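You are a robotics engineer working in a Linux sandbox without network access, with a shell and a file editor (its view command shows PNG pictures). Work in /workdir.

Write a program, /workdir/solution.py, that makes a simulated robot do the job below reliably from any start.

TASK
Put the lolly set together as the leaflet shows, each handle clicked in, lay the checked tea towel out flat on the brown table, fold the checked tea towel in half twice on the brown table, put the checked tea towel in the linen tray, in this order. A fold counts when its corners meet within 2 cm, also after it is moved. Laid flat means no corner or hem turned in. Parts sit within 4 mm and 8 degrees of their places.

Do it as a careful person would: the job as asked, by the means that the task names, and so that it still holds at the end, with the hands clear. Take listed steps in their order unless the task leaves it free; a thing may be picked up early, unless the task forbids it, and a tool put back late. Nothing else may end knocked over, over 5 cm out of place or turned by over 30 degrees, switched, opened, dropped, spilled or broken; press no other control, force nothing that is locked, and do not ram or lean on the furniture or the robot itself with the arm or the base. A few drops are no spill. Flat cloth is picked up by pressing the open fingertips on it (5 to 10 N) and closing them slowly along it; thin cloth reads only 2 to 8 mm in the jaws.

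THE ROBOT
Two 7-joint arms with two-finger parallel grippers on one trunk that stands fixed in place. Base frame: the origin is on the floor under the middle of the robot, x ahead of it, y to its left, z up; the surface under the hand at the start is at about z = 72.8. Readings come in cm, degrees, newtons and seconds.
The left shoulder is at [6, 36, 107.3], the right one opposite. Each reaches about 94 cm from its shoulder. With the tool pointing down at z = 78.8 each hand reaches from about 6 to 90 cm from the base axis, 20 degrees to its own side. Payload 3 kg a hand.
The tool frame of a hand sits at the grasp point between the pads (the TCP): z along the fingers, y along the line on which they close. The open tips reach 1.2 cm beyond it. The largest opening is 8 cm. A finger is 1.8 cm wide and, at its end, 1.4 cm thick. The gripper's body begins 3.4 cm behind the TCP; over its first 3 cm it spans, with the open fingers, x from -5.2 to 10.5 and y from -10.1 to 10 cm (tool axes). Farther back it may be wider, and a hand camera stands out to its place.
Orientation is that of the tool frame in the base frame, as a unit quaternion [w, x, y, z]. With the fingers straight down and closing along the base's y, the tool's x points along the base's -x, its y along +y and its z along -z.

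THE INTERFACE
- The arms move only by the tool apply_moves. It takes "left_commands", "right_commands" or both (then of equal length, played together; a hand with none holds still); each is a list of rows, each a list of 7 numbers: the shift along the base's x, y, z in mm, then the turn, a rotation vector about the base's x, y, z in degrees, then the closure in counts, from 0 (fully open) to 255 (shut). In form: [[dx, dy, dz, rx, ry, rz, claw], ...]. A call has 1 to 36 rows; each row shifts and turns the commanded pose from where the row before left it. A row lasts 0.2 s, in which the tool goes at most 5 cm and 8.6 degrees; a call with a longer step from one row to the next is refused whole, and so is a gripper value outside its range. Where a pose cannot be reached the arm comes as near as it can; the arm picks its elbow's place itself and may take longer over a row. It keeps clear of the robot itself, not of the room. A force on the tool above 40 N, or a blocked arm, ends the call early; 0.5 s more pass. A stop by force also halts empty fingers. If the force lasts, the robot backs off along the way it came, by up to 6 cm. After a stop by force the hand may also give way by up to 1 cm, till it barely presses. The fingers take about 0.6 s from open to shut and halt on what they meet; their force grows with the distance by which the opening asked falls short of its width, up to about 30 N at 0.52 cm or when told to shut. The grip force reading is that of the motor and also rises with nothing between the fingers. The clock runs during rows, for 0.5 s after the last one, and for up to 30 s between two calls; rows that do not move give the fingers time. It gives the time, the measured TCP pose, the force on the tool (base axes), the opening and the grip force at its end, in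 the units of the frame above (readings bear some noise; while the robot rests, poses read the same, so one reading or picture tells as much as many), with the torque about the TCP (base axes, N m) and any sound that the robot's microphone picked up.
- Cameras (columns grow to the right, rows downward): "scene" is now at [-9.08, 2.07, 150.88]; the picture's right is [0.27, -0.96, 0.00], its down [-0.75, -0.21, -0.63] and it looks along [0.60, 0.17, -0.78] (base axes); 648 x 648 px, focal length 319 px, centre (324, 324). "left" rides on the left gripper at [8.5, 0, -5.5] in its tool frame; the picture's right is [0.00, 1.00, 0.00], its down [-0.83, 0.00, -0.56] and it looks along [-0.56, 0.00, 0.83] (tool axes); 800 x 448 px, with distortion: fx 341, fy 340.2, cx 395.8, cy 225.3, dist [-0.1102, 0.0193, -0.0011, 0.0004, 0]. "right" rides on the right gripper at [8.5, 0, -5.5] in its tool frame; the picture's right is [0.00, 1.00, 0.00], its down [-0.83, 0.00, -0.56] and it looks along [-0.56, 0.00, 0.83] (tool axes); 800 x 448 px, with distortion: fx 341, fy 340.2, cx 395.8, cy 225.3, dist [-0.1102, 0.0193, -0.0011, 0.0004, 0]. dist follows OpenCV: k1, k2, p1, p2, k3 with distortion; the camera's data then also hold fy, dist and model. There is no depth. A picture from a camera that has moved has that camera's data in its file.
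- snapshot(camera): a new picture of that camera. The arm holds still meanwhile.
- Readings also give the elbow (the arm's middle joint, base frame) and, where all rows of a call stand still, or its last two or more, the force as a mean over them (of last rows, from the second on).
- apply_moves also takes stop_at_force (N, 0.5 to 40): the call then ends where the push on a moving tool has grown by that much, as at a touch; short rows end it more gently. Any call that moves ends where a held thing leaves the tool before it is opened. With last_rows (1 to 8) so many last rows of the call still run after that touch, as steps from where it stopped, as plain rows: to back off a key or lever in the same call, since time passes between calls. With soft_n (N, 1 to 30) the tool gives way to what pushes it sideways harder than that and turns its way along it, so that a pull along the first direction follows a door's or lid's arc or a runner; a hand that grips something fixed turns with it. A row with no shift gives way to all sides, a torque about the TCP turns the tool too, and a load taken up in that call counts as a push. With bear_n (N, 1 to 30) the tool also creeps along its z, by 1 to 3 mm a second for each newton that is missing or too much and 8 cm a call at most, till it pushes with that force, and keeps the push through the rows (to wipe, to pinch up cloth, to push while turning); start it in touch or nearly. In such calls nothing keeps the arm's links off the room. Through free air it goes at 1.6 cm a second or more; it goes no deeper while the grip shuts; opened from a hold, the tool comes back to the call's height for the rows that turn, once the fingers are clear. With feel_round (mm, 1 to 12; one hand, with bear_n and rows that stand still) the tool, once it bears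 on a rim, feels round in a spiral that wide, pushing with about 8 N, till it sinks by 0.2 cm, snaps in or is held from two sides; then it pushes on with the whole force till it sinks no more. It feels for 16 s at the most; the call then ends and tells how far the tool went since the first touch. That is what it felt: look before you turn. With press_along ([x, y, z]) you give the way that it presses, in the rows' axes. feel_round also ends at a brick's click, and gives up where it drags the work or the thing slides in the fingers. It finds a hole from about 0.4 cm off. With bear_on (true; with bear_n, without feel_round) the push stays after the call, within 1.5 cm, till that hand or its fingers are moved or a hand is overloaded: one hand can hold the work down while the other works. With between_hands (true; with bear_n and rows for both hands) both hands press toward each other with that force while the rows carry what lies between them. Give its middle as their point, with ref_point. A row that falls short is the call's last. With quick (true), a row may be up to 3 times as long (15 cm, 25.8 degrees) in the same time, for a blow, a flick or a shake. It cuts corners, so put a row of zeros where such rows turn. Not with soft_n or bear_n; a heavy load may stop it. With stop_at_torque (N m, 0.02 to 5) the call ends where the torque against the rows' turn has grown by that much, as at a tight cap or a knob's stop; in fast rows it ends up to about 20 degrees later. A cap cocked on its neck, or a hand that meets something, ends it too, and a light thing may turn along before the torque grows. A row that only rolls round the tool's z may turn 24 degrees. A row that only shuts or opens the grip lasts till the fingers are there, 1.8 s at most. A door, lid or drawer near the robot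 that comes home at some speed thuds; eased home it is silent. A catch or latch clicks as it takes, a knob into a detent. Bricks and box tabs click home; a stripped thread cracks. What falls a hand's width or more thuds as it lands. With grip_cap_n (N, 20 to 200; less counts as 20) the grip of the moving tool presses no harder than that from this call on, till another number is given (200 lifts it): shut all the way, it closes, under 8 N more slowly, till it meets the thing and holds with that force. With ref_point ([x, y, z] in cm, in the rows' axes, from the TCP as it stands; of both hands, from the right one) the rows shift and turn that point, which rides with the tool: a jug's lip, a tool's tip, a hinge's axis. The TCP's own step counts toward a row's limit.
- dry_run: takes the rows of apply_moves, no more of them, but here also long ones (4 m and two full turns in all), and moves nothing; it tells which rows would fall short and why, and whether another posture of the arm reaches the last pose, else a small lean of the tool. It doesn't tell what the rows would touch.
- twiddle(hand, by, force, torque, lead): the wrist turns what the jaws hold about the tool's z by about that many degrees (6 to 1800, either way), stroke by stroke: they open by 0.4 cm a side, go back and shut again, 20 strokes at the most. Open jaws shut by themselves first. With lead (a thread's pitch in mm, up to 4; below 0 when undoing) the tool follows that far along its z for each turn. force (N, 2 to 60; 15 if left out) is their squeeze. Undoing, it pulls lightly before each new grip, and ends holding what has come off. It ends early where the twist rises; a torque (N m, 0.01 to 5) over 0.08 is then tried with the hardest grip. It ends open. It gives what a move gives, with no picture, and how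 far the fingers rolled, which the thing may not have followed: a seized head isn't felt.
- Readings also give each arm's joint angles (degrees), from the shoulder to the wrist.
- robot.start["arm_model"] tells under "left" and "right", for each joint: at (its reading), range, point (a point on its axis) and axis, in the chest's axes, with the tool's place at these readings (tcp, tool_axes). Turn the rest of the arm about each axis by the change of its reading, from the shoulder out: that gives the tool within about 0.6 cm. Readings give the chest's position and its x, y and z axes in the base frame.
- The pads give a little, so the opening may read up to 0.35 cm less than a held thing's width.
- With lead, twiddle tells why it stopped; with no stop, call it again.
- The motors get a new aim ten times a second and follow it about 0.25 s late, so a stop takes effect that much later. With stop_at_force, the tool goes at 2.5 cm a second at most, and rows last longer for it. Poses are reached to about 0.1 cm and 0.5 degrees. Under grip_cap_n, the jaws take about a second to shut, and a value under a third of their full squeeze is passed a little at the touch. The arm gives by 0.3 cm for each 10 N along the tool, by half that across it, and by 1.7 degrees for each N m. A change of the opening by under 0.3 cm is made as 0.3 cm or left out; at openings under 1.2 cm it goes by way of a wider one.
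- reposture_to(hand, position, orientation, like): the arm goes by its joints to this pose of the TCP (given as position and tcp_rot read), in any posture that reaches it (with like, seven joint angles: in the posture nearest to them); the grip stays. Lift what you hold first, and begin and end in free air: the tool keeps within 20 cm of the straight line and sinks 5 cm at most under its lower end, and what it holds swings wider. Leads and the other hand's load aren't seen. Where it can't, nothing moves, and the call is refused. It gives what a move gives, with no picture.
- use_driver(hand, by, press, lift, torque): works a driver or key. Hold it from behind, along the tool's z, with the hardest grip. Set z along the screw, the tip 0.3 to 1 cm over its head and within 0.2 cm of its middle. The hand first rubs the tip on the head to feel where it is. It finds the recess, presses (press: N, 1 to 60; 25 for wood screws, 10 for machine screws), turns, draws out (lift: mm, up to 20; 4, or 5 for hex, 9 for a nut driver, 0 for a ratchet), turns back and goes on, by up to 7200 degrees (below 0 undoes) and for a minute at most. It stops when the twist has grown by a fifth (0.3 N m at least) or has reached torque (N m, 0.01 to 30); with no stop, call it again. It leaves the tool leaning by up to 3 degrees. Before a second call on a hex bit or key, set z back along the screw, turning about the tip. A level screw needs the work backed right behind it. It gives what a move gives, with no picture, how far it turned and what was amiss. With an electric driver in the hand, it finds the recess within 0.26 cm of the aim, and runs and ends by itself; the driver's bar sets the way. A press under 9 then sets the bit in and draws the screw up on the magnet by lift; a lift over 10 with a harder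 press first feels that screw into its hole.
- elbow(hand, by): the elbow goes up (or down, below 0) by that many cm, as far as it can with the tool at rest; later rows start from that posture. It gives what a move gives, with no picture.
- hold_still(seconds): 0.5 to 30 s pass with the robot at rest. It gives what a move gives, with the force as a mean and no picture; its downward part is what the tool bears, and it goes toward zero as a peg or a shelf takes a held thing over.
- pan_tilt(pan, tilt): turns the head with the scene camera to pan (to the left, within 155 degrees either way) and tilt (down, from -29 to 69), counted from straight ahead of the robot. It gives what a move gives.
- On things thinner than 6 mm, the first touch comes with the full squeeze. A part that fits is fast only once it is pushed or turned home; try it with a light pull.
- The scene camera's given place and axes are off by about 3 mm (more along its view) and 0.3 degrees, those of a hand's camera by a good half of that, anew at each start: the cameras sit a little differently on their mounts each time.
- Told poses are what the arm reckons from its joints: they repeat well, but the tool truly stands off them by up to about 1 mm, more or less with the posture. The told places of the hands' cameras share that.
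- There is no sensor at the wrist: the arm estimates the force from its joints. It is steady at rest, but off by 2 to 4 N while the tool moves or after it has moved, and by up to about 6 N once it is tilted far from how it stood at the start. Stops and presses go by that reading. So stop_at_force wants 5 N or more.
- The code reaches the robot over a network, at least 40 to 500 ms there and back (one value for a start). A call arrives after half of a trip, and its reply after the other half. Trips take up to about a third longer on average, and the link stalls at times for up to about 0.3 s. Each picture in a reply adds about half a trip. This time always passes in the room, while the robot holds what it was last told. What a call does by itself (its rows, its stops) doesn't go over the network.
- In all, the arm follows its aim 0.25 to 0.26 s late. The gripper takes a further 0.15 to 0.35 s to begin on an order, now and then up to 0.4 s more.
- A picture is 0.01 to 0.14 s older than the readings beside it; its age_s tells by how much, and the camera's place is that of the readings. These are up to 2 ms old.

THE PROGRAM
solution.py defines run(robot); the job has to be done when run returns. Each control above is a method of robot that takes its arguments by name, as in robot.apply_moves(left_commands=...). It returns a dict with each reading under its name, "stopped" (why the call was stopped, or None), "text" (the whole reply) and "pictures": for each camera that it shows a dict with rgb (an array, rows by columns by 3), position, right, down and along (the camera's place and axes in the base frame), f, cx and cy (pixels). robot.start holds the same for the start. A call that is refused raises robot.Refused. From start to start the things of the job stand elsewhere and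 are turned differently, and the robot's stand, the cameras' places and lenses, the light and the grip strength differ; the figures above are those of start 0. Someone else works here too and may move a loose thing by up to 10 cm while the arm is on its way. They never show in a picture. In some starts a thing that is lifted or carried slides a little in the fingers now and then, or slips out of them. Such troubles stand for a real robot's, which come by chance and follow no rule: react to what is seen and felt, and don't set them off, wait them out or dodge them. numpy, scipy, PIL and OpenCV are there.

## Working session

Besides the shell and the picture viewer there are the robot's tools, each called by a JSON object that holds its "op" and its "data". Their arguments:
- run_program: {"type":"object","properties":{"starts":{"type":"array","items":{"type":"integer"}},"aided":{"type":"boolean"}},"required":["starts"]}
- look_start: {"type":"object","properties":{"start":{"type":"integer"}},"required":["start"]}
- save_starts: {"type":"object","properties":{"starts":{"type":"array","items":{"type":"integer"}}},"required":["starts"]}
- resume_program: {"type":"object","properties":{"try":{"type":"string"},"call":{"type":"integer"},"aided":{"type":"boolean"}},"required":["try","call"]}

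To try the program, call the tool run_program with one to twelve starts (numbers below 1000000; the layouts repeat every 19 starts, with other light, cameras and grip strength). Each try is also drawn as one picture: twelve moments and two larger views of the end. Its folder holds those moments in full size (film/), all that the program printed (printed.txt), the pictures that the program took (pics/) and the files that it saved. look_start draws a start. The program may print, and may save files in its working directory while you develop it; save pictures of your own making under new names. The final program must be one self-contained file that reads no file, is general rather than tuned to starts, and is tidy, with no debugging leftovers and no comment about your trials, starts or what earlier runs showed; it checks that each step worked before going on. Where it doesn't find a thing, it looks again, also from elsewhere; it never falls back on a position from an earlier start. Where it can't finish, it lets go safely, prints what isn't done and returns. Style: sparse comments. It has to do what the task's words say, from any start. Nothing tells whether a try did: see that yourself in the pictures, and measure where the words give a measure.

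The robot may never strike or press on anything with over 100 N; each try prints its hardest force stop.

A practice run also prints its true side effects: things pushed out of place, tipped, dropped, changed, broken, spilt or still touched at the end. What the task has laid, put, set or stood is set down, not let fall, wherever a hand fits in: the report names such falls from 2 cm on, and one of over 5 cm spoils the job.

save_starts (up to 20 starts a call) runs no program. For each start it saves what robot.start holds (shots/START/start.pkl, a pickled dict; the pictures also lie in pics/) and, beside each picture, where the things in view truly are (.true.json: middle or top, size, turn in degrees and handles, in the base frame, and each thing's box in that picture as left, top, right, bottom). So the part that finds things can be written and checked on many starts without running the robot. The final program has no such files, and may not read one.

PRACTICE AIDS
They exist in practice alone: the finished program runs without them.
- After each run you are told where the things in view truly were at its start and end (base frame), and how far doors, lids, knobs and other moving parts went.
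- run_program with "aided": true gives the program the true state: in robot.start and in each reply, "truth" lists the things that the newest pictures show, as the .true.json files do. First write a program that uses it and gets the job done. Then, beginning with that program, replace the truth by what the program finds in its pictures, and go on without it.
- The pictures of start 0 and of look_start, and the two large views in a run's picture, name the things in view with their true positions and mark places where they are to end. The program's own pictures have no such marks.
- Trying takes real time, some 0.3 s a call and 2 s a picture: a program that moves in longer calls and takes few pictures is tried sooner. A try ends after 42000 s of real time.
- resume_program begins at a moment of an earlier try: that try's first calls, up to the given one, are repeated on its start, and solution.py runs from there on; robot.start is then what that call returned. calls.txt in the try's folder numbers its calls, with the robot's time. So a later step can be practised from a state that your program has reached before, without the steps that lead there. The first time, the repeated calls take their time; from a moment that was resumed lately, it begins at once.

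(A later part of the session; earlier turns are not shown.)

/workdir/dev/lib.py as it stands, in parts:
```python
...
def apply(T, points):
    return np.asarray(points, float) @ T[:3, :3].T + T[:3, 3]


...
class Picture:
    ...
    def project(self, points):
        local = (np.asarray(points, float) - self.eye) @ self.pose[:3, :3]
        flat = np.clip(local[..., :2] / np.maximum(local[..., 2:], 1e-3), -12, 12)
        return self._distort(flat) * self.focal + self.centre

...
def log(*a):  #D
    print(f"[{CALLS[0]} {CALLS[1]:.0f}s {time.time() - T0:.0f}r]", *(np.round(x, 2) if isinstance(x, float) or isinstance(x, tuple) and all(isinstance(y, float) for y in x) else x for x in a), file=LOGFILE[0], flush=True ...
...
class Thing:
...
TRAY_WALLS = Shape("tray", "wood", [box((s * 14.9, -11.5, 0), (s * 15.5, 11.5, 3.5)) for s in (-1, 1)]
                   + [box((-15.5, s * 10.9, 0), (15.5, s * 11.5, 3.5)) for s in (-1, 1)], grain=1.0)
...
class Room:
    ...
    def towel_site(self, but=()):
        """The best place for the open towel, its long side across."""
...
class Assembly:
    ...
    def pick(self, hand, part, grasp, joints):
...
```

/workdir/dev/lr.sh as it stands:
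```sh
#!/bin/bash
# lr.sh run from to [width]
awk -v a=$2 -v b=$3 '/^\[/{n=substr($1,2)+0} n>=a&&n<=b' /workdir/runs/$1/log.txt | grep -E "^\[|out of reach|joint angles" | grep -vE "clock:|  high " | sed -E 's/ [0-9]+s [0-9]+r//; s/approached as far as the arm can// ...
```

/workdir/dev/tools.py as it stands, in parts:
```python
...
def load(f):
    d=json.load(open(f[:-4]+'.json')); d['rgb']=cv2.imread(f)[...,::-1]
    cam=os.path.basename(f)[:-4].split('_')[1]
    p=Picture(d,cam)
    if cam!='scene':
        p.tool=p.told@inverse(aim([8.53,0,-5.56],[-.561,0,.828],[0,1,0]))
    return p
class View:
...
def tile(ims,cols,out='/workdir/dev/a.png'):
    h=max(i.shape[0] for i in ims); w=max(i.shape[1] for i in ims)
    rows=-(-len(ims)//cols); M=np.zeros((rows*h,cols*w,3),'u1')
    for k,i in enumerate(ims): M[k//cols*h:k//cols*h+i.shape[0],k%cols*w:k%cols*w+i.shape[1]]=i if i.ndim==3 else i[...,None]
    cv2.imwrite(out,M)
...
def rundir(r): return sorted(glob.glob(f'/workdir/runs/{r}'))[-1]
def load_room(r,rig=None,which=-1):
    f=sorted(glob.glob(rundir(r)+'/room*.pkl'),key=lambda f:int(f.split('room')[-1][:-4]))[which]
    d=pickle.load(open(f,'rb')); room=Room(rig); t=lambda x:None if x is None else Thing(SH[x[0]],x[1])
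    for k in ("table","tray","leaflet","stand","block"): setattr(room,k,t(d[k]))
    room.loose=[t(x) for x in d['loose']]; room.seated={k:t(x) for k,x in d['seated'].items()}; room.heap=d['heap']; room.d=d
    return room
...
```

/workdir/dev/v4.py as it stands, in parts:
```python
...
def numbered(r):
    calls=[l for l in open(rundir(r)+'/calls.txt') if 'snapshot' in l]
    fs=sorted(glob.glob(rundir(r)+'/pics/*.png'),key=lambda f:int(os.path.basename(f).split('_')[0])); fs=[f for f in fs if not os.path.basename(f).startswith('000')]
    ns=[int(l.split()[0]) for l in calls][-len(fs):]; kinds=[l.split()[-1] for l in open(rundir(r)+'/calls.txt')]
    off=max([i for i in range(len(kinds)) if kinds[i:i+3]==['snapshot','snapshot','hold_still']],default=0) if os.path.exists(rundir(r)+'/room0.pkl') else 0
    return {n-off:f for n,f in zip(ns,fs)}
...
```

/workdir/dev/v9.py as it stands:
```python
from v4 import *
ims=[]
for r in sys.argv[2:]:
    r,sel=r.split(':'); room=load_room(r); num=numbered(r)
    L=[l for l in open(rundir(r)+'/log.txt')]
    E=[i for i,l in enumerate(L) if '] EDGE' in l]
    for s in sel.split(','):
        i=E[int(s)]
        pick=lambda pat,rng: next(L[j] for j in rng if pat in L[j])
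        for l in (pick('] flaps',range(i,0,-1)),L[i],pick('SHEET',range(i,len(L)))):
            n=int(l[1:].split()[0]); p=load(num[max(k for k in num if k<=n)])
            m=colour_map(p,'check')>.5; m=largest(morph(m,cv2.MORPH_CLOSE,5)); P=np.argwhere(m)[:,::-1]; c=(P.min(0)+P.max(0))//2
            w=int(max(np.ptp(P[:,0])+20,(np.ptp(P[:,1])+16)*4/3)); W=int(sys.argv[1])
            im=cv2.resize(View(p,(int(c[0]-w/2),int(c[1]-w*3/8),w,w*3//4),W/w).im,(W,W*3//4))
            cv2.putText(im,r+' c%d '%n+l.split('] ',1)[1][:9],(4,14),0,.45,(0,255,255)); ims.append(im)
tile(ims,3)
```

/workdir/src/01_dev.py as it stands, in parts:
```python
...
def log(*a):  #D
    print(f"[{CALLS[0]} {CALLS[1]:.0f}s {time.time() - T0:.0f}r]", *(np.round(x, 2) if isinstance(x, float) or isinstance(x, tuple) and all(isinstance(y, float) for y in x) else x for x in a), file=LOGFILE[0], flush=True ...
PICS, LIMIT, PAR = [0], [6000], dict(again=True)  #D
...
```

View /workdir/dev/a.png

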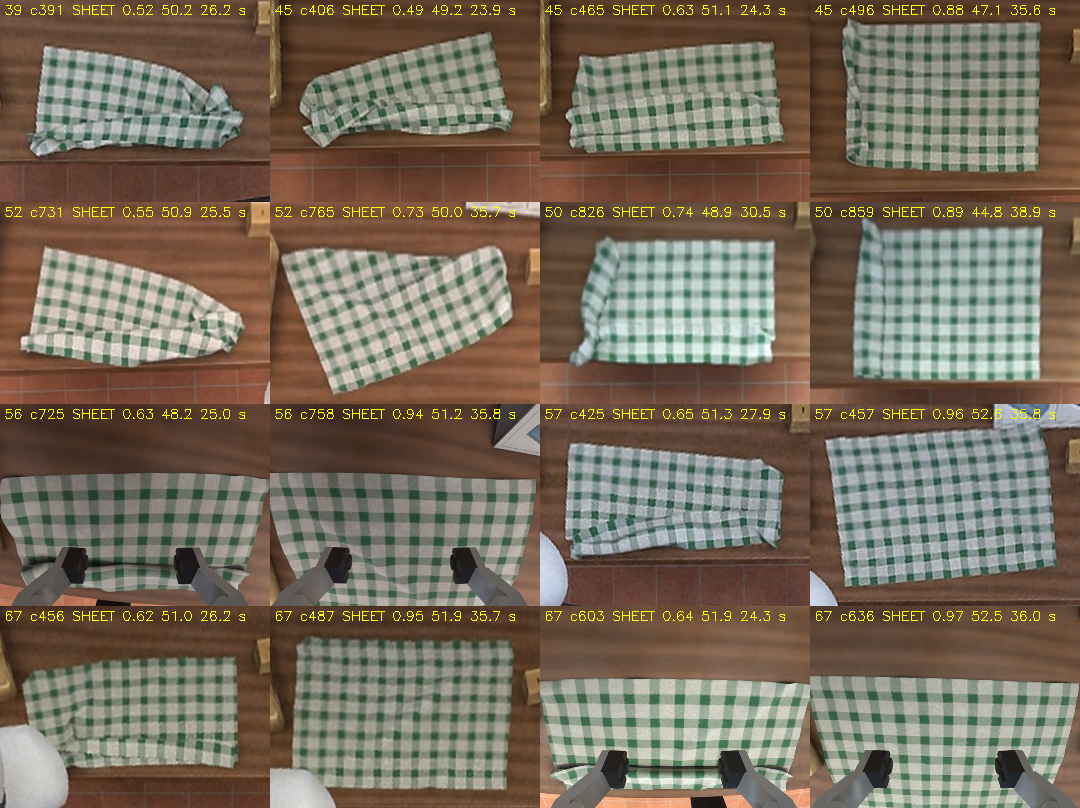

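```bash
cd /workdir/dev && cat > t21.py <<'EOF'
import re,sys,glob,numpy as np
rows=[]
for f in sorted(glob.glob('/workdir/runs/*_start*/log.txt')):
    run=f.split('/')[-2]
    if int(run.split('_')[0])<int(sys.argv[1]): continue
    pl=ln=up=None
    for l in open(f):
        if '] place' in l: pl=int(l.split()[-1])
        if 'pinch left right' in l: ln=re.findall(r'\((\d+), (\d+)\)',l)
        pr=lambda l:[[float(x) for x in m] for m in re.findall(r'\d\d:([\d.]+)\((\S+?),(\S+?),(\S+?)\)',l)]
        if '] up 1' in l: up=pr(l)
        if '] FOLD1' in l and pl is not None and len(pr(l))==2:
            a=np.radians(pl); u=np.array([np.cos(a),np.sin(a)]); v=np.array([-u[1],u[0]])
            c=np.array([[float(x) for x in m] for m in re.findall(r' (-?\d+\.\d),(-?\d+\.\d),(-?\d+\.\d)',l)])
            f3=lambda P:' '.join('%4.1f %4.1f %4.1f |'%(np.dot(p[1:3],u),np.dot(p[1:3],v),p[3]) for p in P)
            rows.append((max(int(x[0]) for x in ln),f"{run[:11]:11} {pl:4} {'/'.join(x[0] for x in ln):5} up {f3(up)}| {f3(pr(l))} {max(p[0] for p in pr(l))}"))
for r in sorted(rows): print(r[1])
EOF
python3 t21.py 108
```

```text
111_start24   78 0/0   up -1.0  0.2  0.3 | -0.9  0.4 -0.1 || -0.4  0.4  0.2 | -0.4  0.3  0.5 | 0.7
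111_start34   69 0/0   up  1.1  0.1 -0.4 |  0.4  0.7  0.1 ||  0.5  0.2 -0.1 |  0.6  0.6 -0.1 | 0.8
114_start20   72 0/0   up  0.2 -0.2  0.0 |  0.1 -2.1 -1.3 ||  0.3 -0.3 -0.3 |  0.2 -2.2 -0.6 | 2.3
114_start20   72 0/0   up -0.6  1.0  0.1 | -0.2  3.2  0.9 || -0.3  1.0  0.1 | -0.4  3.0  0.5 | 3.1
114_start21  -75 0/0   up -0.6  0.5  0.1 | -0.1  0.8 -0.1 || -0.6  0.4  0.0 | -1.0  0.5  0.2 | 1.1
114_start21  -75 0/0   up -1.0  0.6  0.1 | -0.7  0.4 -0.3 || -0.5  0.4  0.0 | -1.0  0.3  0.1 | 1.0
114_start23   69 0/0   up  0.0 -0.3 -0.2 |  0.3 -0.4 -0.5 ||  0.2  0.2 -0.1 |  0.3 -0.2 -0.3 | 0.5
114_start23   69 0/0   up  0.2 -0.8  0.0 |  0.3 -0.7 -0.4 ||  0.3 -0.5 -0.1 |  0.4 -0.6 -0.2 | 0.7
114_start25  -63 0/0   up -0.4 -1.2 -0.4 | -1.1 -1.5 -0.1 || -1.5 -1.2  0.2 | -0.7 -1.1  0.6 | 1.9
114_start38  -45 0/0   up -1.8 -1.4  0.3 | -1.1 -0.8  0.4 || -0.3 -1.4  1.3 | -0.1 -0.8  0.5 | 1.9
115_start39   72 0/0   up  0.6  0.5 -0.2 |  2.5  0.2 -2.1 ||  0.4  1.0 -1.4 | -1.4  0.7  0.0 | 1.8
115_start40  -75 0/0   up -1.1 -0.4  0.1 | -2.5 -0.6 -0.1 || -0.7 -0.2  0.0 | -0.8 -0.3  0.2 | 0.9
115_start42   72 0/0   up -0.1 -0.8  0.1 | -1.7 -0.5  0.2 || -0.5 -0.4  0.2 | -0.2 -0.2  0.7 | 0.7
115_start42   73 0/0   up  0.2 -0.8  0.0 | -0.7 -0.4  0.2 || -0.7 -0.7  0.1 | -0.1 -0.6  0.5 | 1.0
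115_start50   75 0/0   up  1.4 -0.6  0.1 |  0.2  0.1  0.3 ||  0.9 -0.2 -0.1 |  1.4  0.1 -0.2 | 1.4
115_start57  -60 0/0   up -0.7  1.4  1.5 |  0.3  1.1 -0.5 || -0.2  0.9 -0.6 | -1.0  0.8  0.0 | 1.3
111_start31   75 12/0  up  0.2 -0.5 -0.1 |  2.6 -0.8  0.1 ||  0.2 -0.5 -0.3 |  1.0 -0.7 -0.3 | 1.2
111_start33   60 12/0  up -0.0  1.6 -0.3 | -0.4  1.6  2.3 || -1.1  2.0 -0.1 |  1.7  1.8  0.3 | 2.5
114_start26   75 12/0  up  1.7  1.2  0.9 |  2.1  1.3  0.0 ||  2.8  2.3  0.0 |  0.7  1.3 -1.7 | 3.6
114_start37   69 12/0  up -1.1 -0.2 -0.3 | -1.7 -1.0 -0.4 || -0.6 -0.1  0.4 | -1.9 -1.6  0.8 | 2.6
114_start38  -45 0/12  up  1.4 -1.3  0.5 |  1.7 -1.3 -3.8 ||  1.1 -1.5 -0.6 | -3.0 -1.3 -0.2 | 3.3
114_start47  -30 12/12 up  0.5  0.7  0.4 | -0.0  1.0  0.1 ||  1.5  0.0 -0.3 |  1.9  0.7  0.4 | 2.1
115_start52   59 12/0  up  0.4 -1.0 -1.9 |  0.2 -1.3 -0.2 || -1.3 -1.6 -0.1 |  0.5 -1.4 -0.1 | 2.0
115_start52   60 12/0  up  0.0 -1.3 -0.2 |  0.6 -1.0  0.4 ||  0.5 -1.3  0.0 |  1.7 -1.0 -0.2 | 2.0
111_start22  -51 0/24  up  0.1 -1.2 -0.3 | -1.8 -1.5  1.5 || -1.3 -1.4  0.5 | -0.2 -1.0  1.3 | 2.0
115_start43   90 0/24  up -2.2 -0.3 -0.4 | -1.0  0.8  0.3 || -2.0  0.5  0.0 | -0.8  0.5  0.1 | 2.1
115_start43   89 12/35 up -2.1  1.1  0.5 | -1.6  1.0  0.1 || -2.5  1.7  0.3 | -0.5  1.6  0.0 | 3.1
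115_start43   90 0/35  up  1.7 -0.8 -1.0 |  3.5 -1.1 -0.3 ||  0.4 -0.8 -1.0 |  2.7 -1.3 -0.2 | 3.0
```

```bash
cd /workdir/dev && cat v4.py | head -40; cat > t22.py <<'EOF'
import re,sys,glob,numpy as np
cs=lambda l:np.array([[float(x) for x in m] for m in re.findall(r' (-?\d+\.\d),(-?\d+\.\d),(-?\d+\.\d)',l)])
for f in sorted(glob.glob('/workdir/runs/11[1-9]_start*/log.txt')):
    run=f.split('/')[-2]
    for l in open(f):
        if '] measured' in l: c=cs(l.split('|')[-1]); m=np.array([[float(x) for x in p.split(',')] for p in l.split('measured ')[1].split(' sides')[0].split()])
        if '] place' in l: pl=l.split('place')[1].strip()
        if 'pinch left right' in l: ln=re.findall(r'\((\d+), (\d+)\)',l); tc=l.split('touch')[1].split('lean')[0]
        if '] up 1' in l and len(c)==4:
            u=cs(l); d=np.linalg.norm
            e=np.array([p-c[np.argmin(d(c[:,:2]-p,axis=1)),:2] for p in m])
            print(run[:11],pl.replace('  ',' ').ljust(19),'/'.join(x[0] for x in ln).ljust(5),'diag %.1f'%(d(c[0]-c[2])-d(c[1]-c[3])),'mid err far %4.1f near %4.1f'%(e[:2,1].mean(),e[2:,1].mean()),'z',u[:,2],tc)
EOF
python3 t22.py
```

```text
# v4.py cols size pattern run[:i,j].. : the last picture taken at or before each matching log line
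from v3 import *
def numbered(r):
    calls=[l for l in open(rundir(r)+'/calls.txt') if 'snapshot' in l]
    fs=sorted(glob.glob(rundir(r)+'/pics/*.png'),key=lambda f:int(os.path.basename(f).split('_')[0])); fs=[f for f in fs if not os.path.basename(f).startswith('000')]
    ns=[int(l.split()[0]) for l in calls][-len(fs):]; kinds=[l.split()[-1] for l in open(rundir(r)+'/calls.txt')]
    off=max([i for i in range(len(kinds)) if kinds[i:i+3]==['snapshot','snapshot','hold_still']],default=0) if os.path.exists(rundir(r)+'/room0.pkl') else 0
    return {n-off:f for n,f in zip(ns,fs)}
if __name__=='__main__':
  ims=[]; W=int(sys.argv[2])
  for r in sys.argv[4:]:
    r,*sel=r.split(':'); room=load_room(r); num=numbered(r)
    L=[l for l in open(rundir(r)+'/log.txt') if re.search(sys.argv[3],l)]
    if sel and sel[0]: L=L[slice(*map(int,sel[0].split('-')))] if '-' in sel[0][1:] else [L[int(i)] for i in sel[0].split(',') if int(i)<len(L)]
    for l in L:
        n=int(l[1:].split()[0]); p=load(num[max(k for k in num if k<=n)])
        if p.camera=='scene':
            m=colour_map(p,'check')>.5; m=largest(morph(m,cv2.MORPH_CLOSE,5)); P=p.on_plane(np.argwhere(m)[:,::-1],np.array([0,0,room.z]),Z); c=(P.min(0)+P.max(0))/2
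            im=top(p,c,64,48,k=W/64,z=room.z+.2,yaw=bearing(room.table.pose[:3,0])) if np.ptp(P,axis=0).max()<75 else around(p,c,260,195,W/260).im
        else:
            box=[int(v) for v in sel[1].split(',')] if len(sel)>1 else (100,0,597,448); im=View(p,box,W/box[2]).im
        cv2.putText(im,os.path.basename(rundir(r))[9:]+' c%d '%n+l.split('] ',1)[1][:22],(4,14),0,.45,(0,255,255)); ims.append(im)
  tile(ims,int(sys.argv[1]))
111_start22 [ 5.15 -4.22] -51   0/24  diag -1.3 mid err far -0.3 near  0.4 z [3.9 4.7 6.2 3.6]  [0.17 0.17] 
111_start24 [2.52 1.57] 78      0/0   diag 1.2 mid err far -0.5 near -0.2 z [3.5 3.5 3.4 3.8]  [0.22 0.18] 
111_start31 [5.1 8.91] 75       12/0  diag 0.3 mid err far -0.2 near -0.1 z [3.7 3.5 3.7 3.5]  [0.28 0.16] 
111_start33 [ 7.93 10.89] 60    12/0  diag -0.0 mid err far -0.2 near -0.2 z [3.8 3.9 6.2 3.5]  [0.2  0.17] 
111_start34 [2.95 7.96] 69      0/0   diag 0.4 mid err far -0.5 near -0.1 z [3.8 3.4 3.5 3.4]  [0.18 0.18] 
114_start20 [ 3.32 13.7 ] 72    0/0   diag 0.8 mid err far -0.1 near  0.4 z [3.4 5.2 6.1 3.5]  [0.23 0.17] 
114_start20 [ 3.32 13.7 ] 72    0/0   diag 1.8 mid err far -0.8 near  0.1 z [3.4 5.2 3.9 3.4]  [0.2  0.21] 
114_start21 [ 4.1 -5.38] -75    0/0   diag 1.9 mid err far -0.4 near -0.2 z [4.2 3.7 3.6 4.3]  [0.27 0.19] 
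114_start21 [ 4.1 -5.38] -75    0/0   diag 0.5 mid err far  0.1 near -0.0 z [4.4 3.9 3.6 4.5]  [0.24 0.2 ] 
114_start23 [1.15 5.23] 69      0/0   diag 1.0 mid err far -0.2 near  0.1 z [3.5 3.7 3.3 3.5]  [0.15 0.24] 
114_start23 [1.15 5.23] 69      0/0   diag -0.3 mid err far -0.3 near -0.2 z [3.6 3.9 3.4 3.4]  [0.15 0.25] 
114_start25 [ 5.83 -11.59] -63  0/0   diag 1.8 mid err far -0.1 near  0.0 z [3.9 3.4 3.3 3.5]  [0.22 0.2 ] 
114_start26 [4.1 8.74] 75       12/0  diag 2.6 mid err far  0.7 near  0.0 z [3.6 4.  4.  4.5]  [0.25 0.16] 
114_start37 [ 3.1 14.18] 69     12/0  diag -0.0 mid err far  0.2 near -0.2 z [4.1 4.2 3.8 3.8]  [0.16 0.16] 
114_start38 [11.92 -4.26] -45   0/12  diag 2.7 mid err far  0.8 near  0.1 z [3.6 5.4 1.6 4.1]  [0.21 0.19] 
114_start38 [11.92 -4.26] -45   0/0   diag 1.8 mid err far  0.7 near -0.1 z [3.6 3.4 3.8 3.9]  [0.21 0.2 ] 
114_start47 [10.44 -0.48] -30   12/12 diag 0.8 mid err far  0.2 near  0.1 z [3.6 3.8 3.9 4. ]  [0.18 0.17] 
115_start39 [ 3.3 13.2] 72      0/0   diag 1.0 mid err far -0.1 near -0.0 z [3.7 6.  3.9 3.5]  [0.26 0.22] 
115_start40 [ 4.1 -5.39] -75    0/0   diag 0.2 mid err far -0.1 near -0.3 z [3.5 4.3 4.2 3.6]  [0.29 0.19] 
115_start42 [1.19 5.48] 73      0/0   diag 1.4 mid err far  0.2 near -0.2 z [3.4 3.4 3.6 3.4]  [0.21 0.21] 
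115_start42 [2.88 5.18] 72      0/0   diag 0.8 mid err far  0.1 near -0.3 z [3.3 3.7 3.9 3.4]  [0.22 0.19] 
115_start43 [-0.73 0.05] 89     12/35 diag 2.3 mid err far -0.6 near  0.4 z [4.4 5.3 5.4 4.9]  [0.16 0.18] 
115_start43 [-1.3 -0.63] 90     0/24  diag -1.2 mid err far  0.4 near  0.2 z [4.4 5.9 6.2 4. ]  [0.19 0.19] 
115_start43 [-1.3 -0.63] 90     0/35  diag 1.0 mid err far -0.4 near -0.3 z [6.7 4.8 4.5 5.7]  [0.21 0.19] 
115_start50 [5.96 8.3 ] 75      0/0   diag -0.8 mid err far  0.4 near -0.2 z [4.1 3.4 3.7 4.2]  [0.23 0.2 ] 
115_start52 [5.99 9.34] 59      12/0  diag -0.4 mid err far  0.3 near  0.1 z [6.  3.8 3.6 4.1]  [0.21 0.19] 
115_start52 [7.93 9.51] 60      12/0  diag 1.7 mid err far -0.2 near  0.1 z [4.  3.6 4.  3.8]  [0.18 0.2 ] 
115_start57 [10.43 -3.99] -60   0/0   diag 3.3 mid err far -0.7 near  0.7 z [4.1 3.9 3.4 5.6]  [0.24 0.2 ] 
```

```bash
cd /workdir/dev && python3 - <<'EOF'
s=open('v4.py').read()
s=s.replace("ns=[int(l.split()[0]) for l in calls]","ns=[float(l.split()[1]) for l in calls]").replace("return {n-off:f","return {n:f").replace("n=int(l[1:].split()[0])","n=float(l.split()[1][:-1])+.5*('.' not in l.split()[1])+.01")
open('v4.py','w').write(s)
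s=open('v9.py').read().replace("n=int(l[1:].split()[0])","n=float(l.split()[1][:-1])+.5*('.' not in l.split()[1])+.01").replace("tile(ims,3)","tile(ims,int(os.environ.get('C',3)))")
s=s.replace("L[i],pick('SHEET',range(i,len(L)))):","L[i],pick('SHEET',range(i,len(L))))[:2 if os.environ.get('C')=='4' else 3]:")
open('v9.py','w').write(s)
EOF
sed -i 's/{CALLS\[1\]:.0f}s/{CALLS[1]:.1f}s/' ../src/01_dev.py; C=4 python3 v9.py 300 115_start39:0 115_start45:0,1 115_start52:2 115_start50:2 115_start57:0 115_start56:1 115_start67:0
```

```text
(no output)
```

View /workdir/dev/a.png

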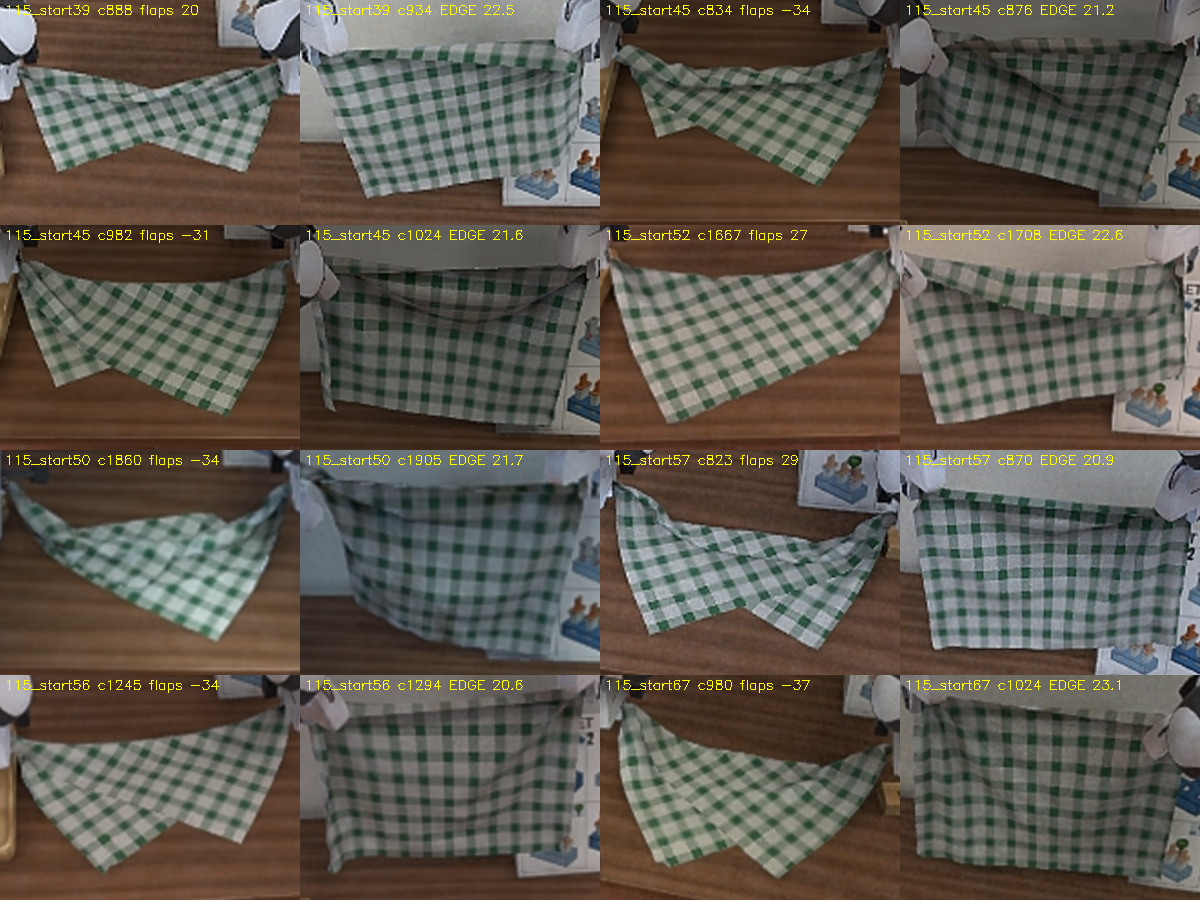

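```bash
cd /workdir/dev && cat > v10.py <<'EOF'
# the never-held corner, enlarged, at each scene picture of the last unfold round
from v4 import *
cs=lambda l:np.array([[float(x) for x in m] for m in re.findall(r' (-?\d+\.\d),(-?\d+\.\d),(-?\d+\.\d)',l.split('|')[-1])])
ims=[]; W=150
for r in sys.argv[1:]:
    r,sel=r.split(':'); room=load_room(r); num=numbered(r); room.tray=Thing(TRAY_WALLS,room.tray.pose); site=room.towel_site()
    L=[l for l in open(rundir(r)+'/log.txt')]
    E=[i for i,l in enumerate(L) if '] EDGE' in l]
    for s in sel.split(','):
        i=E[int(s)]
        pick=lambda pat,rng: next(j for j in rng if pat in L[j])
        f=pick('] flaps',range(i,0,-1)); h=pick('] hang',range(f,0,-1))
        B=min(np.argsort(cs(L[f])[:,2])[:2],key=lambda k:cs(L[i])[k,2])
        for j in (h,f,i,pick('SHEET',range(i,len(L)))):
            l=L[j]; n=float(l.split()[1][:-1])+.5*('.' not in l.split()[1])+.01; p=load(num[max(k for k in num if k<=n)])
            P=apply(site,cs(l)[B]); c=p.project(P); w=48
            im=cv2.resize(View(p,(int(c[0]-w/2),int(c[1]-w/2),w,w),W/w).im,(W,W)); cv2.circle(im,(W//2,W//2),2,(0,0,255))
            cv2.putText(im,r[-2:]+' '+l.split()[3][:5]+' %.1f'%cs(l)[B,2],(4,14),0,.45,(0,255,255)); ims.append(im)
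tile(ims,8)
EOF
python3 v10.py 115_start40:0 115_start44:0,1 115_start45:2,3 115_start50:1 115_start57:0 115_start67:0
```

```text
Traceback (most recent call last):
  File "/workdir/dev/v10.py", line 6, in <module>
    r,sel=r.split(':'); room=load_room(r); num=numbered(r); room.tray=Thing(TRAY_WALLS,room.tray.pose); site=room.towel_site()
                                                                                                             ~~~~~~~~~~~~~~~^^
  File "/workdir/dev/lib.py", line 1256, in towel_site
    reach = np.max([self.rig.arms[h].span(apply(self.table.pose, corners[:, k])) for k, h in enumerate(HANDS)], 0)
                    ^^^^^^^^^^^^^
AttributeError: 'NoneType' object has no attribute 'arms'
```

View /workdir/dev/a.png

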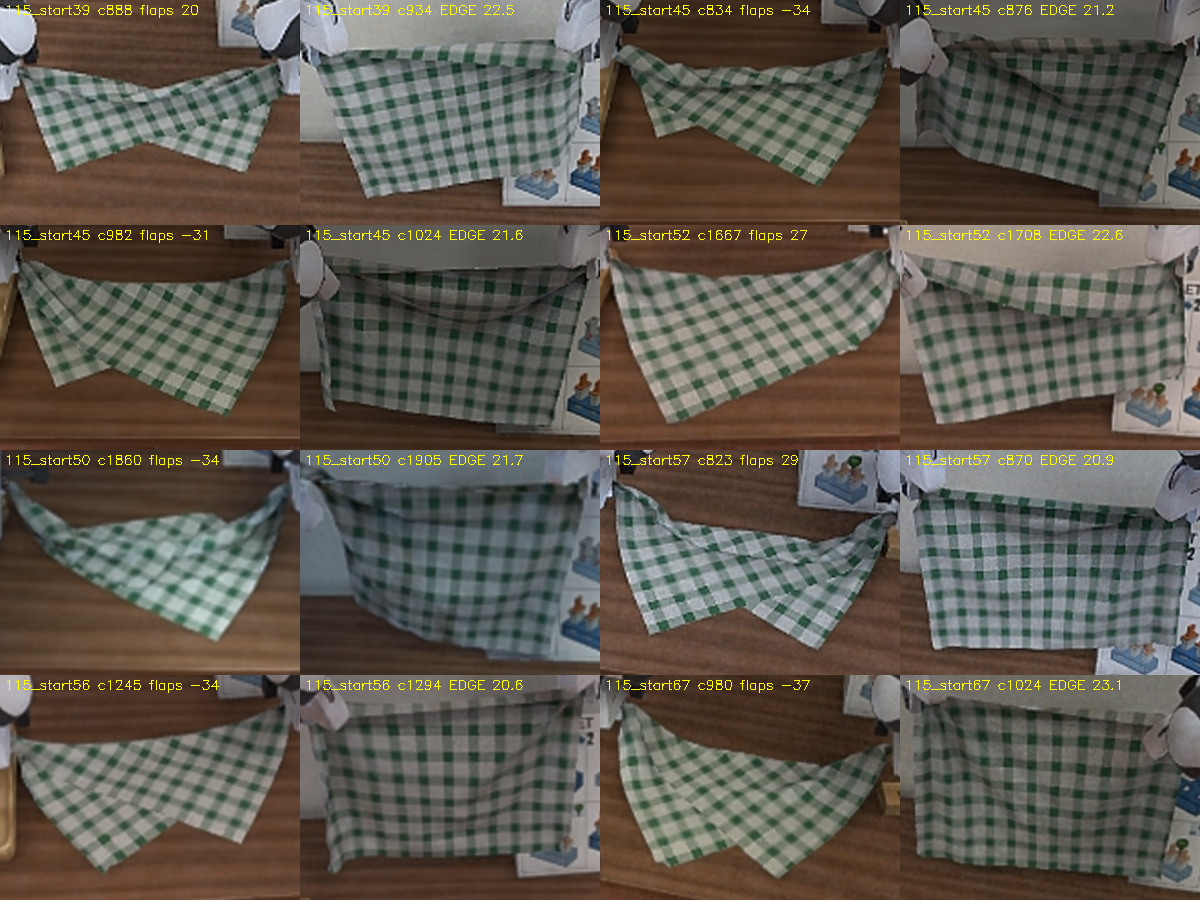

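```bash
cd /workdir/dev && sed -i 's/room=load_room(r); num=numbered(r); room.tray=Thing(TRAY_WALLS,room.tray.pose); site/import fk2; room=fk2.real(r); num=numbered(r); site/' v10.py && python3 v10.py 115_start40:0 115_start44:0,1 115_start45:2,3 115_start50:1 115_start57:0 115_start67:0 && echo ok
```

```text
ok
```

View /workdir/dev/a.png

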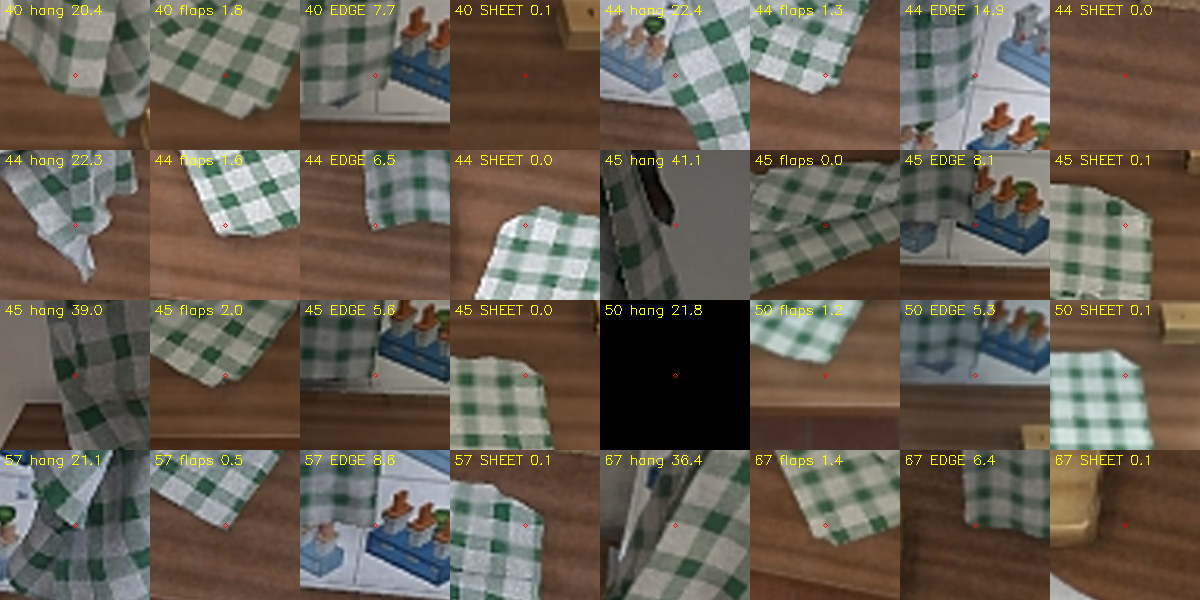

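```bash
cd /workdir && dev/lr.sh 115_start54 215 312 200 | grep -v "high" | head -60; sed -n '/^class Assembly/,$p' src/22_lolly.py | grep -v '#D' | sed -n '1,215p'
```

```text
[218]   watch left 0.85 [ 0.12 -0.05  0.12] [ 0.51  0.78 -0.39]
[221]   closed right 0.9 0.9 [ 0.2 -0.7  1.2]
[225]   watch right 0.83 [-0.16 -0.03  0.22] [-0.09 -0.9  -0.03]
[225]   stand 0.95 [ 0.01 -0.04  0.  ] 0.1
[227]   watch right 0.82 [ 0.  0. -0.] [ 0.07 -0.29 -0.09]
[227]   stand 0.92 [-0.01 -0.02  0.  ] 0.01
[229]   in [ 0.06 -0.01  0.46] [ 1.9 -2.1  4. ] False
[230]   felt plug [0.26 0.02 0.14] the right tool went since the first touch: [0.06, 0.05, -0.09] | heard: snap | stopped in row 2 (right hand): it sank and bears again, or is held from two sides; the
[230]   home [ 0.12  0.06 -0.08] [1.9 0.  5.4] the right to
[232]   pick right [ 70.34 -42.09  75.25] [-0.3  0.   2.2] [1. 0. 0.] 1.0
[234]   pick look 0.97 [-0.14 -0.07 -0.  ]
[236]   pick look 0.91 [-0.22 -0.08 -0.08]
[238]   closed right 0.9 1.0 [1.6 1.  2.5]
[239] TROUBLE a handle has to be put down where there is more room
[245]   put down right [ 44.96 -40.35  76.02] [ 44.93 -40.34  75.8 ] [ 0.14  0.24 -0.96]
[256] stock [4, 3, 2, 1, 0] s[ 55.3 -24.2]0 b[ 65.5 -34.7]0 f[ 42.3 -15. ]180 h[ 44.1 -42. ]106 73.57
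[256]   lean 4 0.29
[256]   lean 3 0.81
[256]   lean 2 1.8
[256] fill 5 cost 0.21
[256]   pick right [ 44.07 -42.02  75.17] [-0.6  0.   7.1] [1. 0. 0.] 2.2
[258]   pick look 0.96 [-0.12 -0.02 -0.01]
[260]   pick look 0.97 [-0.15  0.03 -0.06]
[262]   closed right 2.13 2.2 [0.4 0.4 3.2]
[263]   meet right 0.0 [74.   -6.    6.86] rim 34 [ 0.   -0.27  2.07] [0.   0.91 0.42]
[264] TROUBLE a move was stopped: stopped in row 7 (right hand): the held thing left the tool; the commanded pose is now the measured one
[278] stock [4, 3, 2, 1, 0] s[ 55.3 -24.1]0 b[ 65.5 -34.6]0 f[ 42.3 -15. ]180 h[ 43.9 -41.1]106 73.57
[278]   lean 4 0.35
[278]   lean 3 0.89
[278]   lean 2 1.85
[278] fill 5 cost 0.33
[278]   pick right [ 43.92 -41.07  75.2 ] [-0.6  0.   7.1] [1. 0. 0.] 2.2
[280]   pick look 0.99 [-0.16 -0.06 -0.01]
[282]   pick look 0.92 [-0.14 -0.01 -0.07]
[284]   closed right 2.13 2.2 [ 1.3 -0.8  2.5]
[285]   meet right 0.0 [76.   -4.    6.57] rim 33 [ 0.   -0.27  2.07] [0.   0.91 0.42]
[290]   watch right 0.78 [ 0.08 -0.02 -0.13] [-0.34 -0.05 -0.03]
[293]   closed left 0.26 0.3 [-0.4  2.1 -2.2]
[295]   meet left 0.0 [76.   -4.    6.83] rim 34 [0.  0.  6.8] [ 0.  0. -1.]
[296] TROUBLE a move was stopped: stopped in row 14 (left hand): the held thing left the tool; the commanded pose is now the measured one
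[309] stock [4, 3, 2, 1, 0] s[ 55.3 -24.2]0 b[ 65.5 -34.6]0 f[ 42.3 -15. ]180 h[87.9 -5.9]106 73.57
[309]   lean 4 0.35
[309]   lean 3 0.82
[309]   lean 2 1.79
[309] TROUBLE no handle is within reach
class Assembly:
    """The right hand picks each part, the left holds it while the right takes it anew, the right sets it in."""

    def __init__(self, room):
        self.room, self.rig = room, room.rig
        self.misses, self.put_aside, self.pressed = [], [], set()

    def run(self):
        troubled = False
        for _ in range(24):
            try:
                if troubled:
                    self.recover()
                troubled, pictures = False, self.survey()
                if self.straighten(pictures):
                    continue
                if len(self.room.seated) == len(SEATS) and not self.make_room():
                    return
                for index in range(len(SEATS)):
                    if index not in self.room.seated:
                        self.fill(index)
            except Failure as trouble:
                troubled = True
        raise Failure("the lolly set is not complete")

    def seat(self, index):
        return self.room.stand.pose @ SEATS[index][1]

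    def survey(self):
        room = self.room
        pictures = room.look_at("right", self.misses[-1][:3, 3], 30, (60, -60)) if self.misses else []
        for across, distance, yaws in ((-31, 50, (45, 0, -45)), (-8, 46, (60, 15)), (-45, 42, (20, -25)), (-31, 40, (75, -70))):
            pictures += room.look_at("right", apply(room.table.pose, [24, across, 0]), distance, yaws)
            if not room.felt:
                room.feel_table(pictures)
            self.take_stock(pictures)
            if room.stand and len(room.loose) + len(room.seated) == len(SEATS):
                break
        if room.stand is None:
            raise Failure("the lolly stand was not found")
        return pictures

    def take_stock(self, pictures):
        room = self.room
        if room.stand and fit(room.stand, [(p, hiders(p, room.things())) for p in pictures], (0.6, 0.6, 0, 0, 0, 3)) < 0.6:
            room.stand = None
        room.block, room.loose, room.seated = None, [], {}
        room.stand = room.stand or find(STAND, pictures, room.table, room.things())
        if room.stand is None:
            return
        room.stand.pose[2, 3] = room.z
        room.block = find(BLOCK, pictures, room.table, room.things())
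        expected = [Thing(shape, self.seat(k)) for k, (shape, _) in enumerate(SEATS)]
        for index in reversed(range(len(SEATS))):
            if coverage(expected[index], pictures, room.things()) > 0.55:
                room.seated[index] = expected[index]
        for index in reversed(range(len(SEATS))):
            part = None if index in room.seated else find(SEATS[index][0], pictures, room.table, room.things())
            if part:
                room.loose.append(part)

    def straighten(self, pictures):
        """Sets a part right that leans in its place or has not been pressed home; tells whether there was one."""
        room, rig = self.room, self.rig
        for index, part in room.seated.items():
            if part.shape is HANDLE or part.shape is MOULD and index + 3 not in room.seated:
                seen = Thing(part.shape, part.pose)
                fit(seen, [(p, hiders(p, room.things(part))) for p in pictures], (0, 0, 0, 5, 8, 0),
                    frame(at_height(part.middle, room.z + 4), part.pose[:3, :3]), (8, 5, 3))
                grasp = SETTINGS[part.shape][0]
                setting = self.setting_pose(index, grasp.pose, grasp.width + 1.6)
                loose = part.shape is HANDLE and index not in self.pressed
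                if setting and (loose or gap(seen.pose, part.pose)[1] > 5.5):
                    rig.asked["right"] = grasp.width + (3.6 if part.shape is HANDLE else 2.2)
                    room.travel({"right": shifted(setting[0], 6 * Z)}, {"right": setting[1]})
                    if rig.probe("right", shifted(setting[0], 0.3 * Z), 0.5, 8):
                        raise Failure(f"the fingers met something on the way to a {part.shape.name}")
                    rig.clicked = False
                    rig.grip("right", grasp.opening)
                    self.close_on("right", part, grasp)
                    if loose:
                        self.pressed.add(index)
                        with contextlib.suppress(Failure):
                            self.click(index, setting[0])
                    self.let_go("right", 1.0)
                    return True
        return False

    def make_room(self):
        """Slides the finished set aside if it stands where the towel is to lie; tells whether it did."""
        room, rig, stand = self.room, self.rig, self.room.stand
        load = [stand, *room.seated.values()]
        sheet, lane = Thing(SHEET, room.towel_site(load)), Thing(LANE, room.rim_site(load))
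        rim = stand.skin[np.abs(STAND.skin[:, 2] - 1) < 0.45]
        now = min(sheet.distance(rim).min(), lane.distance(rim).min() + 3)
        if now > 9:
            return False
        others = [t for t in room.things() if t not in load]
        points, moves = skin_of(others), []
        for x, y, turn in itertools.product(range(-30, 21, 2), range(-40, 1, 2), (0, 12, -12, 24, -24)):
            pose = frame(stand.pose[:3, 3] + [x, y, 0], rot(Z, turn) @ stand.pose[:3, :3])
            there = apply(pose @ inverse(stand.pose), rim)
            free = min(sheet.distance(there).min(), lane.distance(there).min() + 3, 12)
            if free > now + 2 and room.rim_distance(there).min() > 2.5:
                cost = np.hypot(x, y) + abs(turn) / 5 - 4 * free
                moves += [(cost, blend(stand.pose, pose, 0.5), pose), (cost + 3, shifted(pose, [-0.2 * x, -0.8 * y, 0]), pose)]
        plans = sorted((plan for g in SHIFTS[STAND] for plan in self.pick_plans("right", stand, [g])), key=lambda plan: plan[0])
        for _, bend, pose in sorted(moves, key=lambda move: move[0]):
            steps = [blend(a, b, share) @ inverse(stand.pose) for a, b in ((stand.pose, bend), (bend, pose))
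                     for share in np.linspace(0.2, 1, 5)]
            if min(clearance(others, apply(step, rim)) for step in steps) < min(1.2, clearance(others, rim)):
                continue
            for plan in plans:
                tools = [step @ stand.pose @ plan[3].pose for step in steps]
                joints, slack = rig.arms["right"].solve(tools + [backed(tools[-1], 9)], plan[4])
                if slack.min() > 6 and all(min(clearance(hand_parts(t, OPEN), points), room.arm_room("right", q, points)) > 0.6
                                           for t, q in zip(tools, joints)):
                    self.take(*plan[1:])
                    hold = room.carried.pop("right")[1]
                    rig.move("right", [shifted(p @ hold, 0.1 * Z) for p in (stand.pose, bend, pose)], speed=0.8, turn=2.0)
                    stand.pose = rig.pose("right") @ inverse(hold)
                    self.reseat()
                    self.let_go("right", 1.4)
                    return True
        return False

    def fill(self, index):
        shape = SEATS[index][0]
        settings = [g for g in SETTINGS[shape] if self.setting_pose(index, g.pose, g.width)]
        if not settings:
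            raise Failure(f"the place of a {shape.name} is out of reach")
        relays = [Grasp(r.pose, r.width, r.cost + self.next_grasp(r, settings)[0]) for r in RELAYS[shape]]
        parts = [part for part in self.room.loose if part.shape is shape]
        plans = [plan for part in parts for plan in self.pick_plans("right", part, PICKS[shape], relays)]
        if min((plan[0] for plan in plans), default=np.inf) > 1.0 + 0.5 * (shape is not HANDLE) + 0.4 * len(self.put_aside):
            shifts = [plan for part in parts for hand in HANDS for plan in self.pick_plans(hand, part, SHIFTS[shape])]
            if not shifts:
                raise Failure(f"no {shape.name} is within reach")
            self.pick(*min(shifts, key=lambda plan: plan[0])[1:])
            raise Failure(f"a {shape.name} has to be put down where there is more room")
        self.pick(*min(plans, key=lambda plan: plan[0])[1:])
        self.hand_over("right", relays)
        self.hand_over("left", settings)
        self.insert(index)
        self.put_aside.clear()

    @staticmethod
    def next_grasp(held, choices):
        """The best grasp for the second hand beside the first, with its cost."""
        best = (np.inf, None)
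        for grasp in sorted(choices, key=lambda g: g.cost):
            if grasp.cost >= best[0]:
                break
            cost = grasp.cost + tightness(hand_gap(held.pose, held.width, grasp.pose, grasp.width), 1.0)
            if cost < best[0]:
                best = cost, grasp
        return best

    def pick_plans(self, hand, part, choices, relays=None):
        room, arm = self.room, self.rig.arms[hand]
        picks = [g for g in choices if (part.pose @ g.pose)[2, 2] < (-0.6 if relays else -0.45)]
        tools = [self.pick_pose(part, g) for g in picks]
        if not picks:
            return []
        joints, slack = arm.solve(tools)
        slack = np.minimum(slack, arm.solve([backed(t, 10) for t in tools], joints)[1])
        points, plans = room.obstacles(part), []
        costs = [g.cost + max(20 - s, 0) / 30 + 0.4 * sum(np.less(gap(tool, miss), (1.5, 20)).all() for miss in self.misses)
                 for g, s, tool in zip(picks, slack, tools)]
        for k in np.argsort(costs):
            if slack[k] < 4 or any(plan[0] <= costs[k] for plan in plans):
                continue
            parts = [p for back in (0, 3, 6, 10) for p in hand_parts(backed(tools[k], back), picks[k].opening)]
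            free = min(clearance(parts, points), parts[2].lowest - room.z, room.arm_room(hand, joints[k], points))
            if gap(tools[k], part.pose @ picks[k].pose)[0] > 0.9 or free > 0 and clearance(parts, part.skin) < 0.15:
                continue
            cost = costs[k] + tightness(free, 1.2) + 0.5 * (clearance(parts, room.heap) < 0)
            if np.isfinite(cost) and relays:
                cost += self.next_grasp(picks[k], relays)[0]
            if np.isfinite(cost):
                plans.append((cost, hand, part, picks[k], joints[k]))
        return plans

    def pick_pose(self, part, grasp):
        tool = part.pose @ grasp.pose
        lowest = min(f.lowest for f in fingers(tool, grasp.opening))
        return shifted(tool, max(0.0, self.room.z + 0.15 - lowest) * Z)

    def take(self, hand, part, grasp, joints):
        room, rig = self.room, self.rig
        rig.asked[hand] = grasp.opening
        self.misses.append(self.pick_pose(part, grasp))
        room.travel({hand: backed(self.pick_pose(part, grasp), 10), OTHER[hand]: room.home(OTHER[hand])}, {hand: joints})
        planned = part.middle
        for back in (2.5, 0.0):
            picture = rig.look(hand)
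            share = fit(part, [(picture, hiders(picture, room.things()))],
                        (0.4, 0.4, 0.2, 5, 5, 5) if part.leaning else (0.6, 0.6, 0.03, 0, 0, 6), reaches=(14, 8, 4, 3))
            if share < (0.58 - 0.03 * min(len(self.misses), 5) if back else 0.3) or norm(planned - part.middle) > 0.9:
                raise Failure(f"a {part.shape.name} is not where it was")
            tool = backed(self.pick_pose(part, grasp), back)
            rig.probe(hand, tool, 0.5, 8)
            if not rig.is_at(hand, tool, 0.4):
                raise Failure(f"the fingers met something on the way to a {part.shape.name}")
        self.close_on(hand, part, grasp)
        self.misses.pop()

    def pick(self, hand, part, grasp, joints):
        room, rig = self.room, self.rig
        self.take(hand, part, grasp, joints)
        room.loose.remove(part)
        if clearance([room.stand], part.skin) < 0.5:
            # The stand's sides are open, and a part may reach under its top.
            points = skin_of(room.solids(hand, rig.pose(hand)))
            away = max((2.5 * heading(a) for a in range(0, 360, 20)), key=lambda by: clearance(room.things(), points + by))
```

```bash
cd /workdir && dev/lr.sh 115_start50 553 558 230 | tail -3; dev/lr.sh 115_start44 722 738 200 | tail -4;  dev/lr.sh 115_start57 585 590 200 | tail -2; dev/lr.sh 115_start57 457 465 260; dev/lr.sh 115_start67 636 644 260; sed -n '/def hand_over/,/def watch/p' src/22_lolly.py | grep -v '#D' | sed -n '/def meet/,/^$/p' | head -50
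```

```text
[553] FOLD1 [-0.3   0.25 -0.12] [0.42 0.28] | -17.2,-10.3,0.2 17.2,-19.3,0.3 17.6,-17.9,0.1 -16.7,-9.5,0.1 03:0.9(0.4,0.8,-0.1) 12:1.4(0.3,1.4,-0.2) [5.97, 5.97]
[556] below [-13.5   17.78 -17.34 -10.38] | -17.2,-10.3,0.2 17.2,-19.3,0.3 17.6,-17.9,0.1 -16.7,-9.5,0.1 03:0.9(0.4,0.8,-0.1) 12:1.4(0.3,1.4,-0.2) [0.0, 0.0]
[557] TROUBLE a side of the folded towel does not lie straight -18.6,-10.3,0.2 15.7,-19.5,0.3 16.0,-18.1,0.1 -18.2,-9.5,0.1 0.51 tcp
[725] pinch left w [6.4] touch [-0.03] lean [(24, 0)] [0.24]
[734]    taut 49.0 [-0.2 -0.1  1.3 -0.2  1.   1.3  3.6  1.2  1.8]
[737] TROUBLE the towel is not in the right hand 21.9,24.6,35.0 29.9,23.7,6.6 6.3,10.8,0.0 3.9,18.9,0.9 0.16 tcp [22.  24.5 35.4]
[588] flaps -25 | 11.5,-31.5,7.7 9.5,-1.5,0.2 12.6,20.4,3.5 -1.8,15.2,0.1 0.28 tcp [11.5 21.5  7. ] [ 11.5 -29.6   7. ]
[589] TROUBLE the towel shows no free corner 11.5,-31.5,7.7 9.5,-1.5,0.2 12.6,20.4,3.5 -1.8,15.2,0.1 0.28 tcp [11.5 21.5  7. ] [ 11.5 -29.6   7. ]
[457] SHEET 0.96 52.6 35.8 sides [51.57 30.6  50.61 35.54] at [2.74 0.15] 4 | -12.6,-27.4,0.1 20.4,-22.4,0.1 18.1,27.5,0.1 -16.6,23.3,0.1 0.97 tcp
[463] measured 17.7,27.5 17.8,-24.2 -12.9,-27.2 -16.9,23.6 sides [51.72 30.83 51.01 34.84] lacks [-0.08 -1.22  0.12  0.57] | -12.6,-27.4,0.1 20.4,-22.4,0.1 18.1,27.5,0.1 -16.6,23.3,0.1 0.97 tcp
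[463] FLAWS 0.2 0.3 0.1 0.3 / 0.3 4.6 0.4 0.6
[463] IRON 1 (0, 0)
[636] SHEET 0.97 52.5 36.0 sides [51.67 35.79 51.72 26.56] at [-0.37  1.45] 1 | -18.6,26.3,0.2 16.7,27.9,0.2 17.5,-23.4,0.1 -17.2,-24.7,0.1 1.0 tcp
[642] measured 16.5,27.6 17.7,-23.8 -17.6,-25.2 -9.5,26.2 sides [51.42 35.38 51.97 26.07] lacks [-0.09  0.67  0.56 -2.61] | -18.6,26.3,0.2 16.7,27.9,0.2 17.5,-23.4,0.1 -17.2,-24.7,0.1 1.0 tcp
[642] FLAWS 0.2 0.4 0.5 -0.3 / 0.0 0.0 0.6 9.3
[642] IRON 1 (0, 0)
```

```bash
cd /workdir/dev && python3 v4.py 4 290 "\[(457|636) .*SHEET|\[55[67] .*(below|TROUBLE)|\[58[89] .*flaps" 115_start57 115_start67 115_start50 && echo ok
```

```text
ok
```

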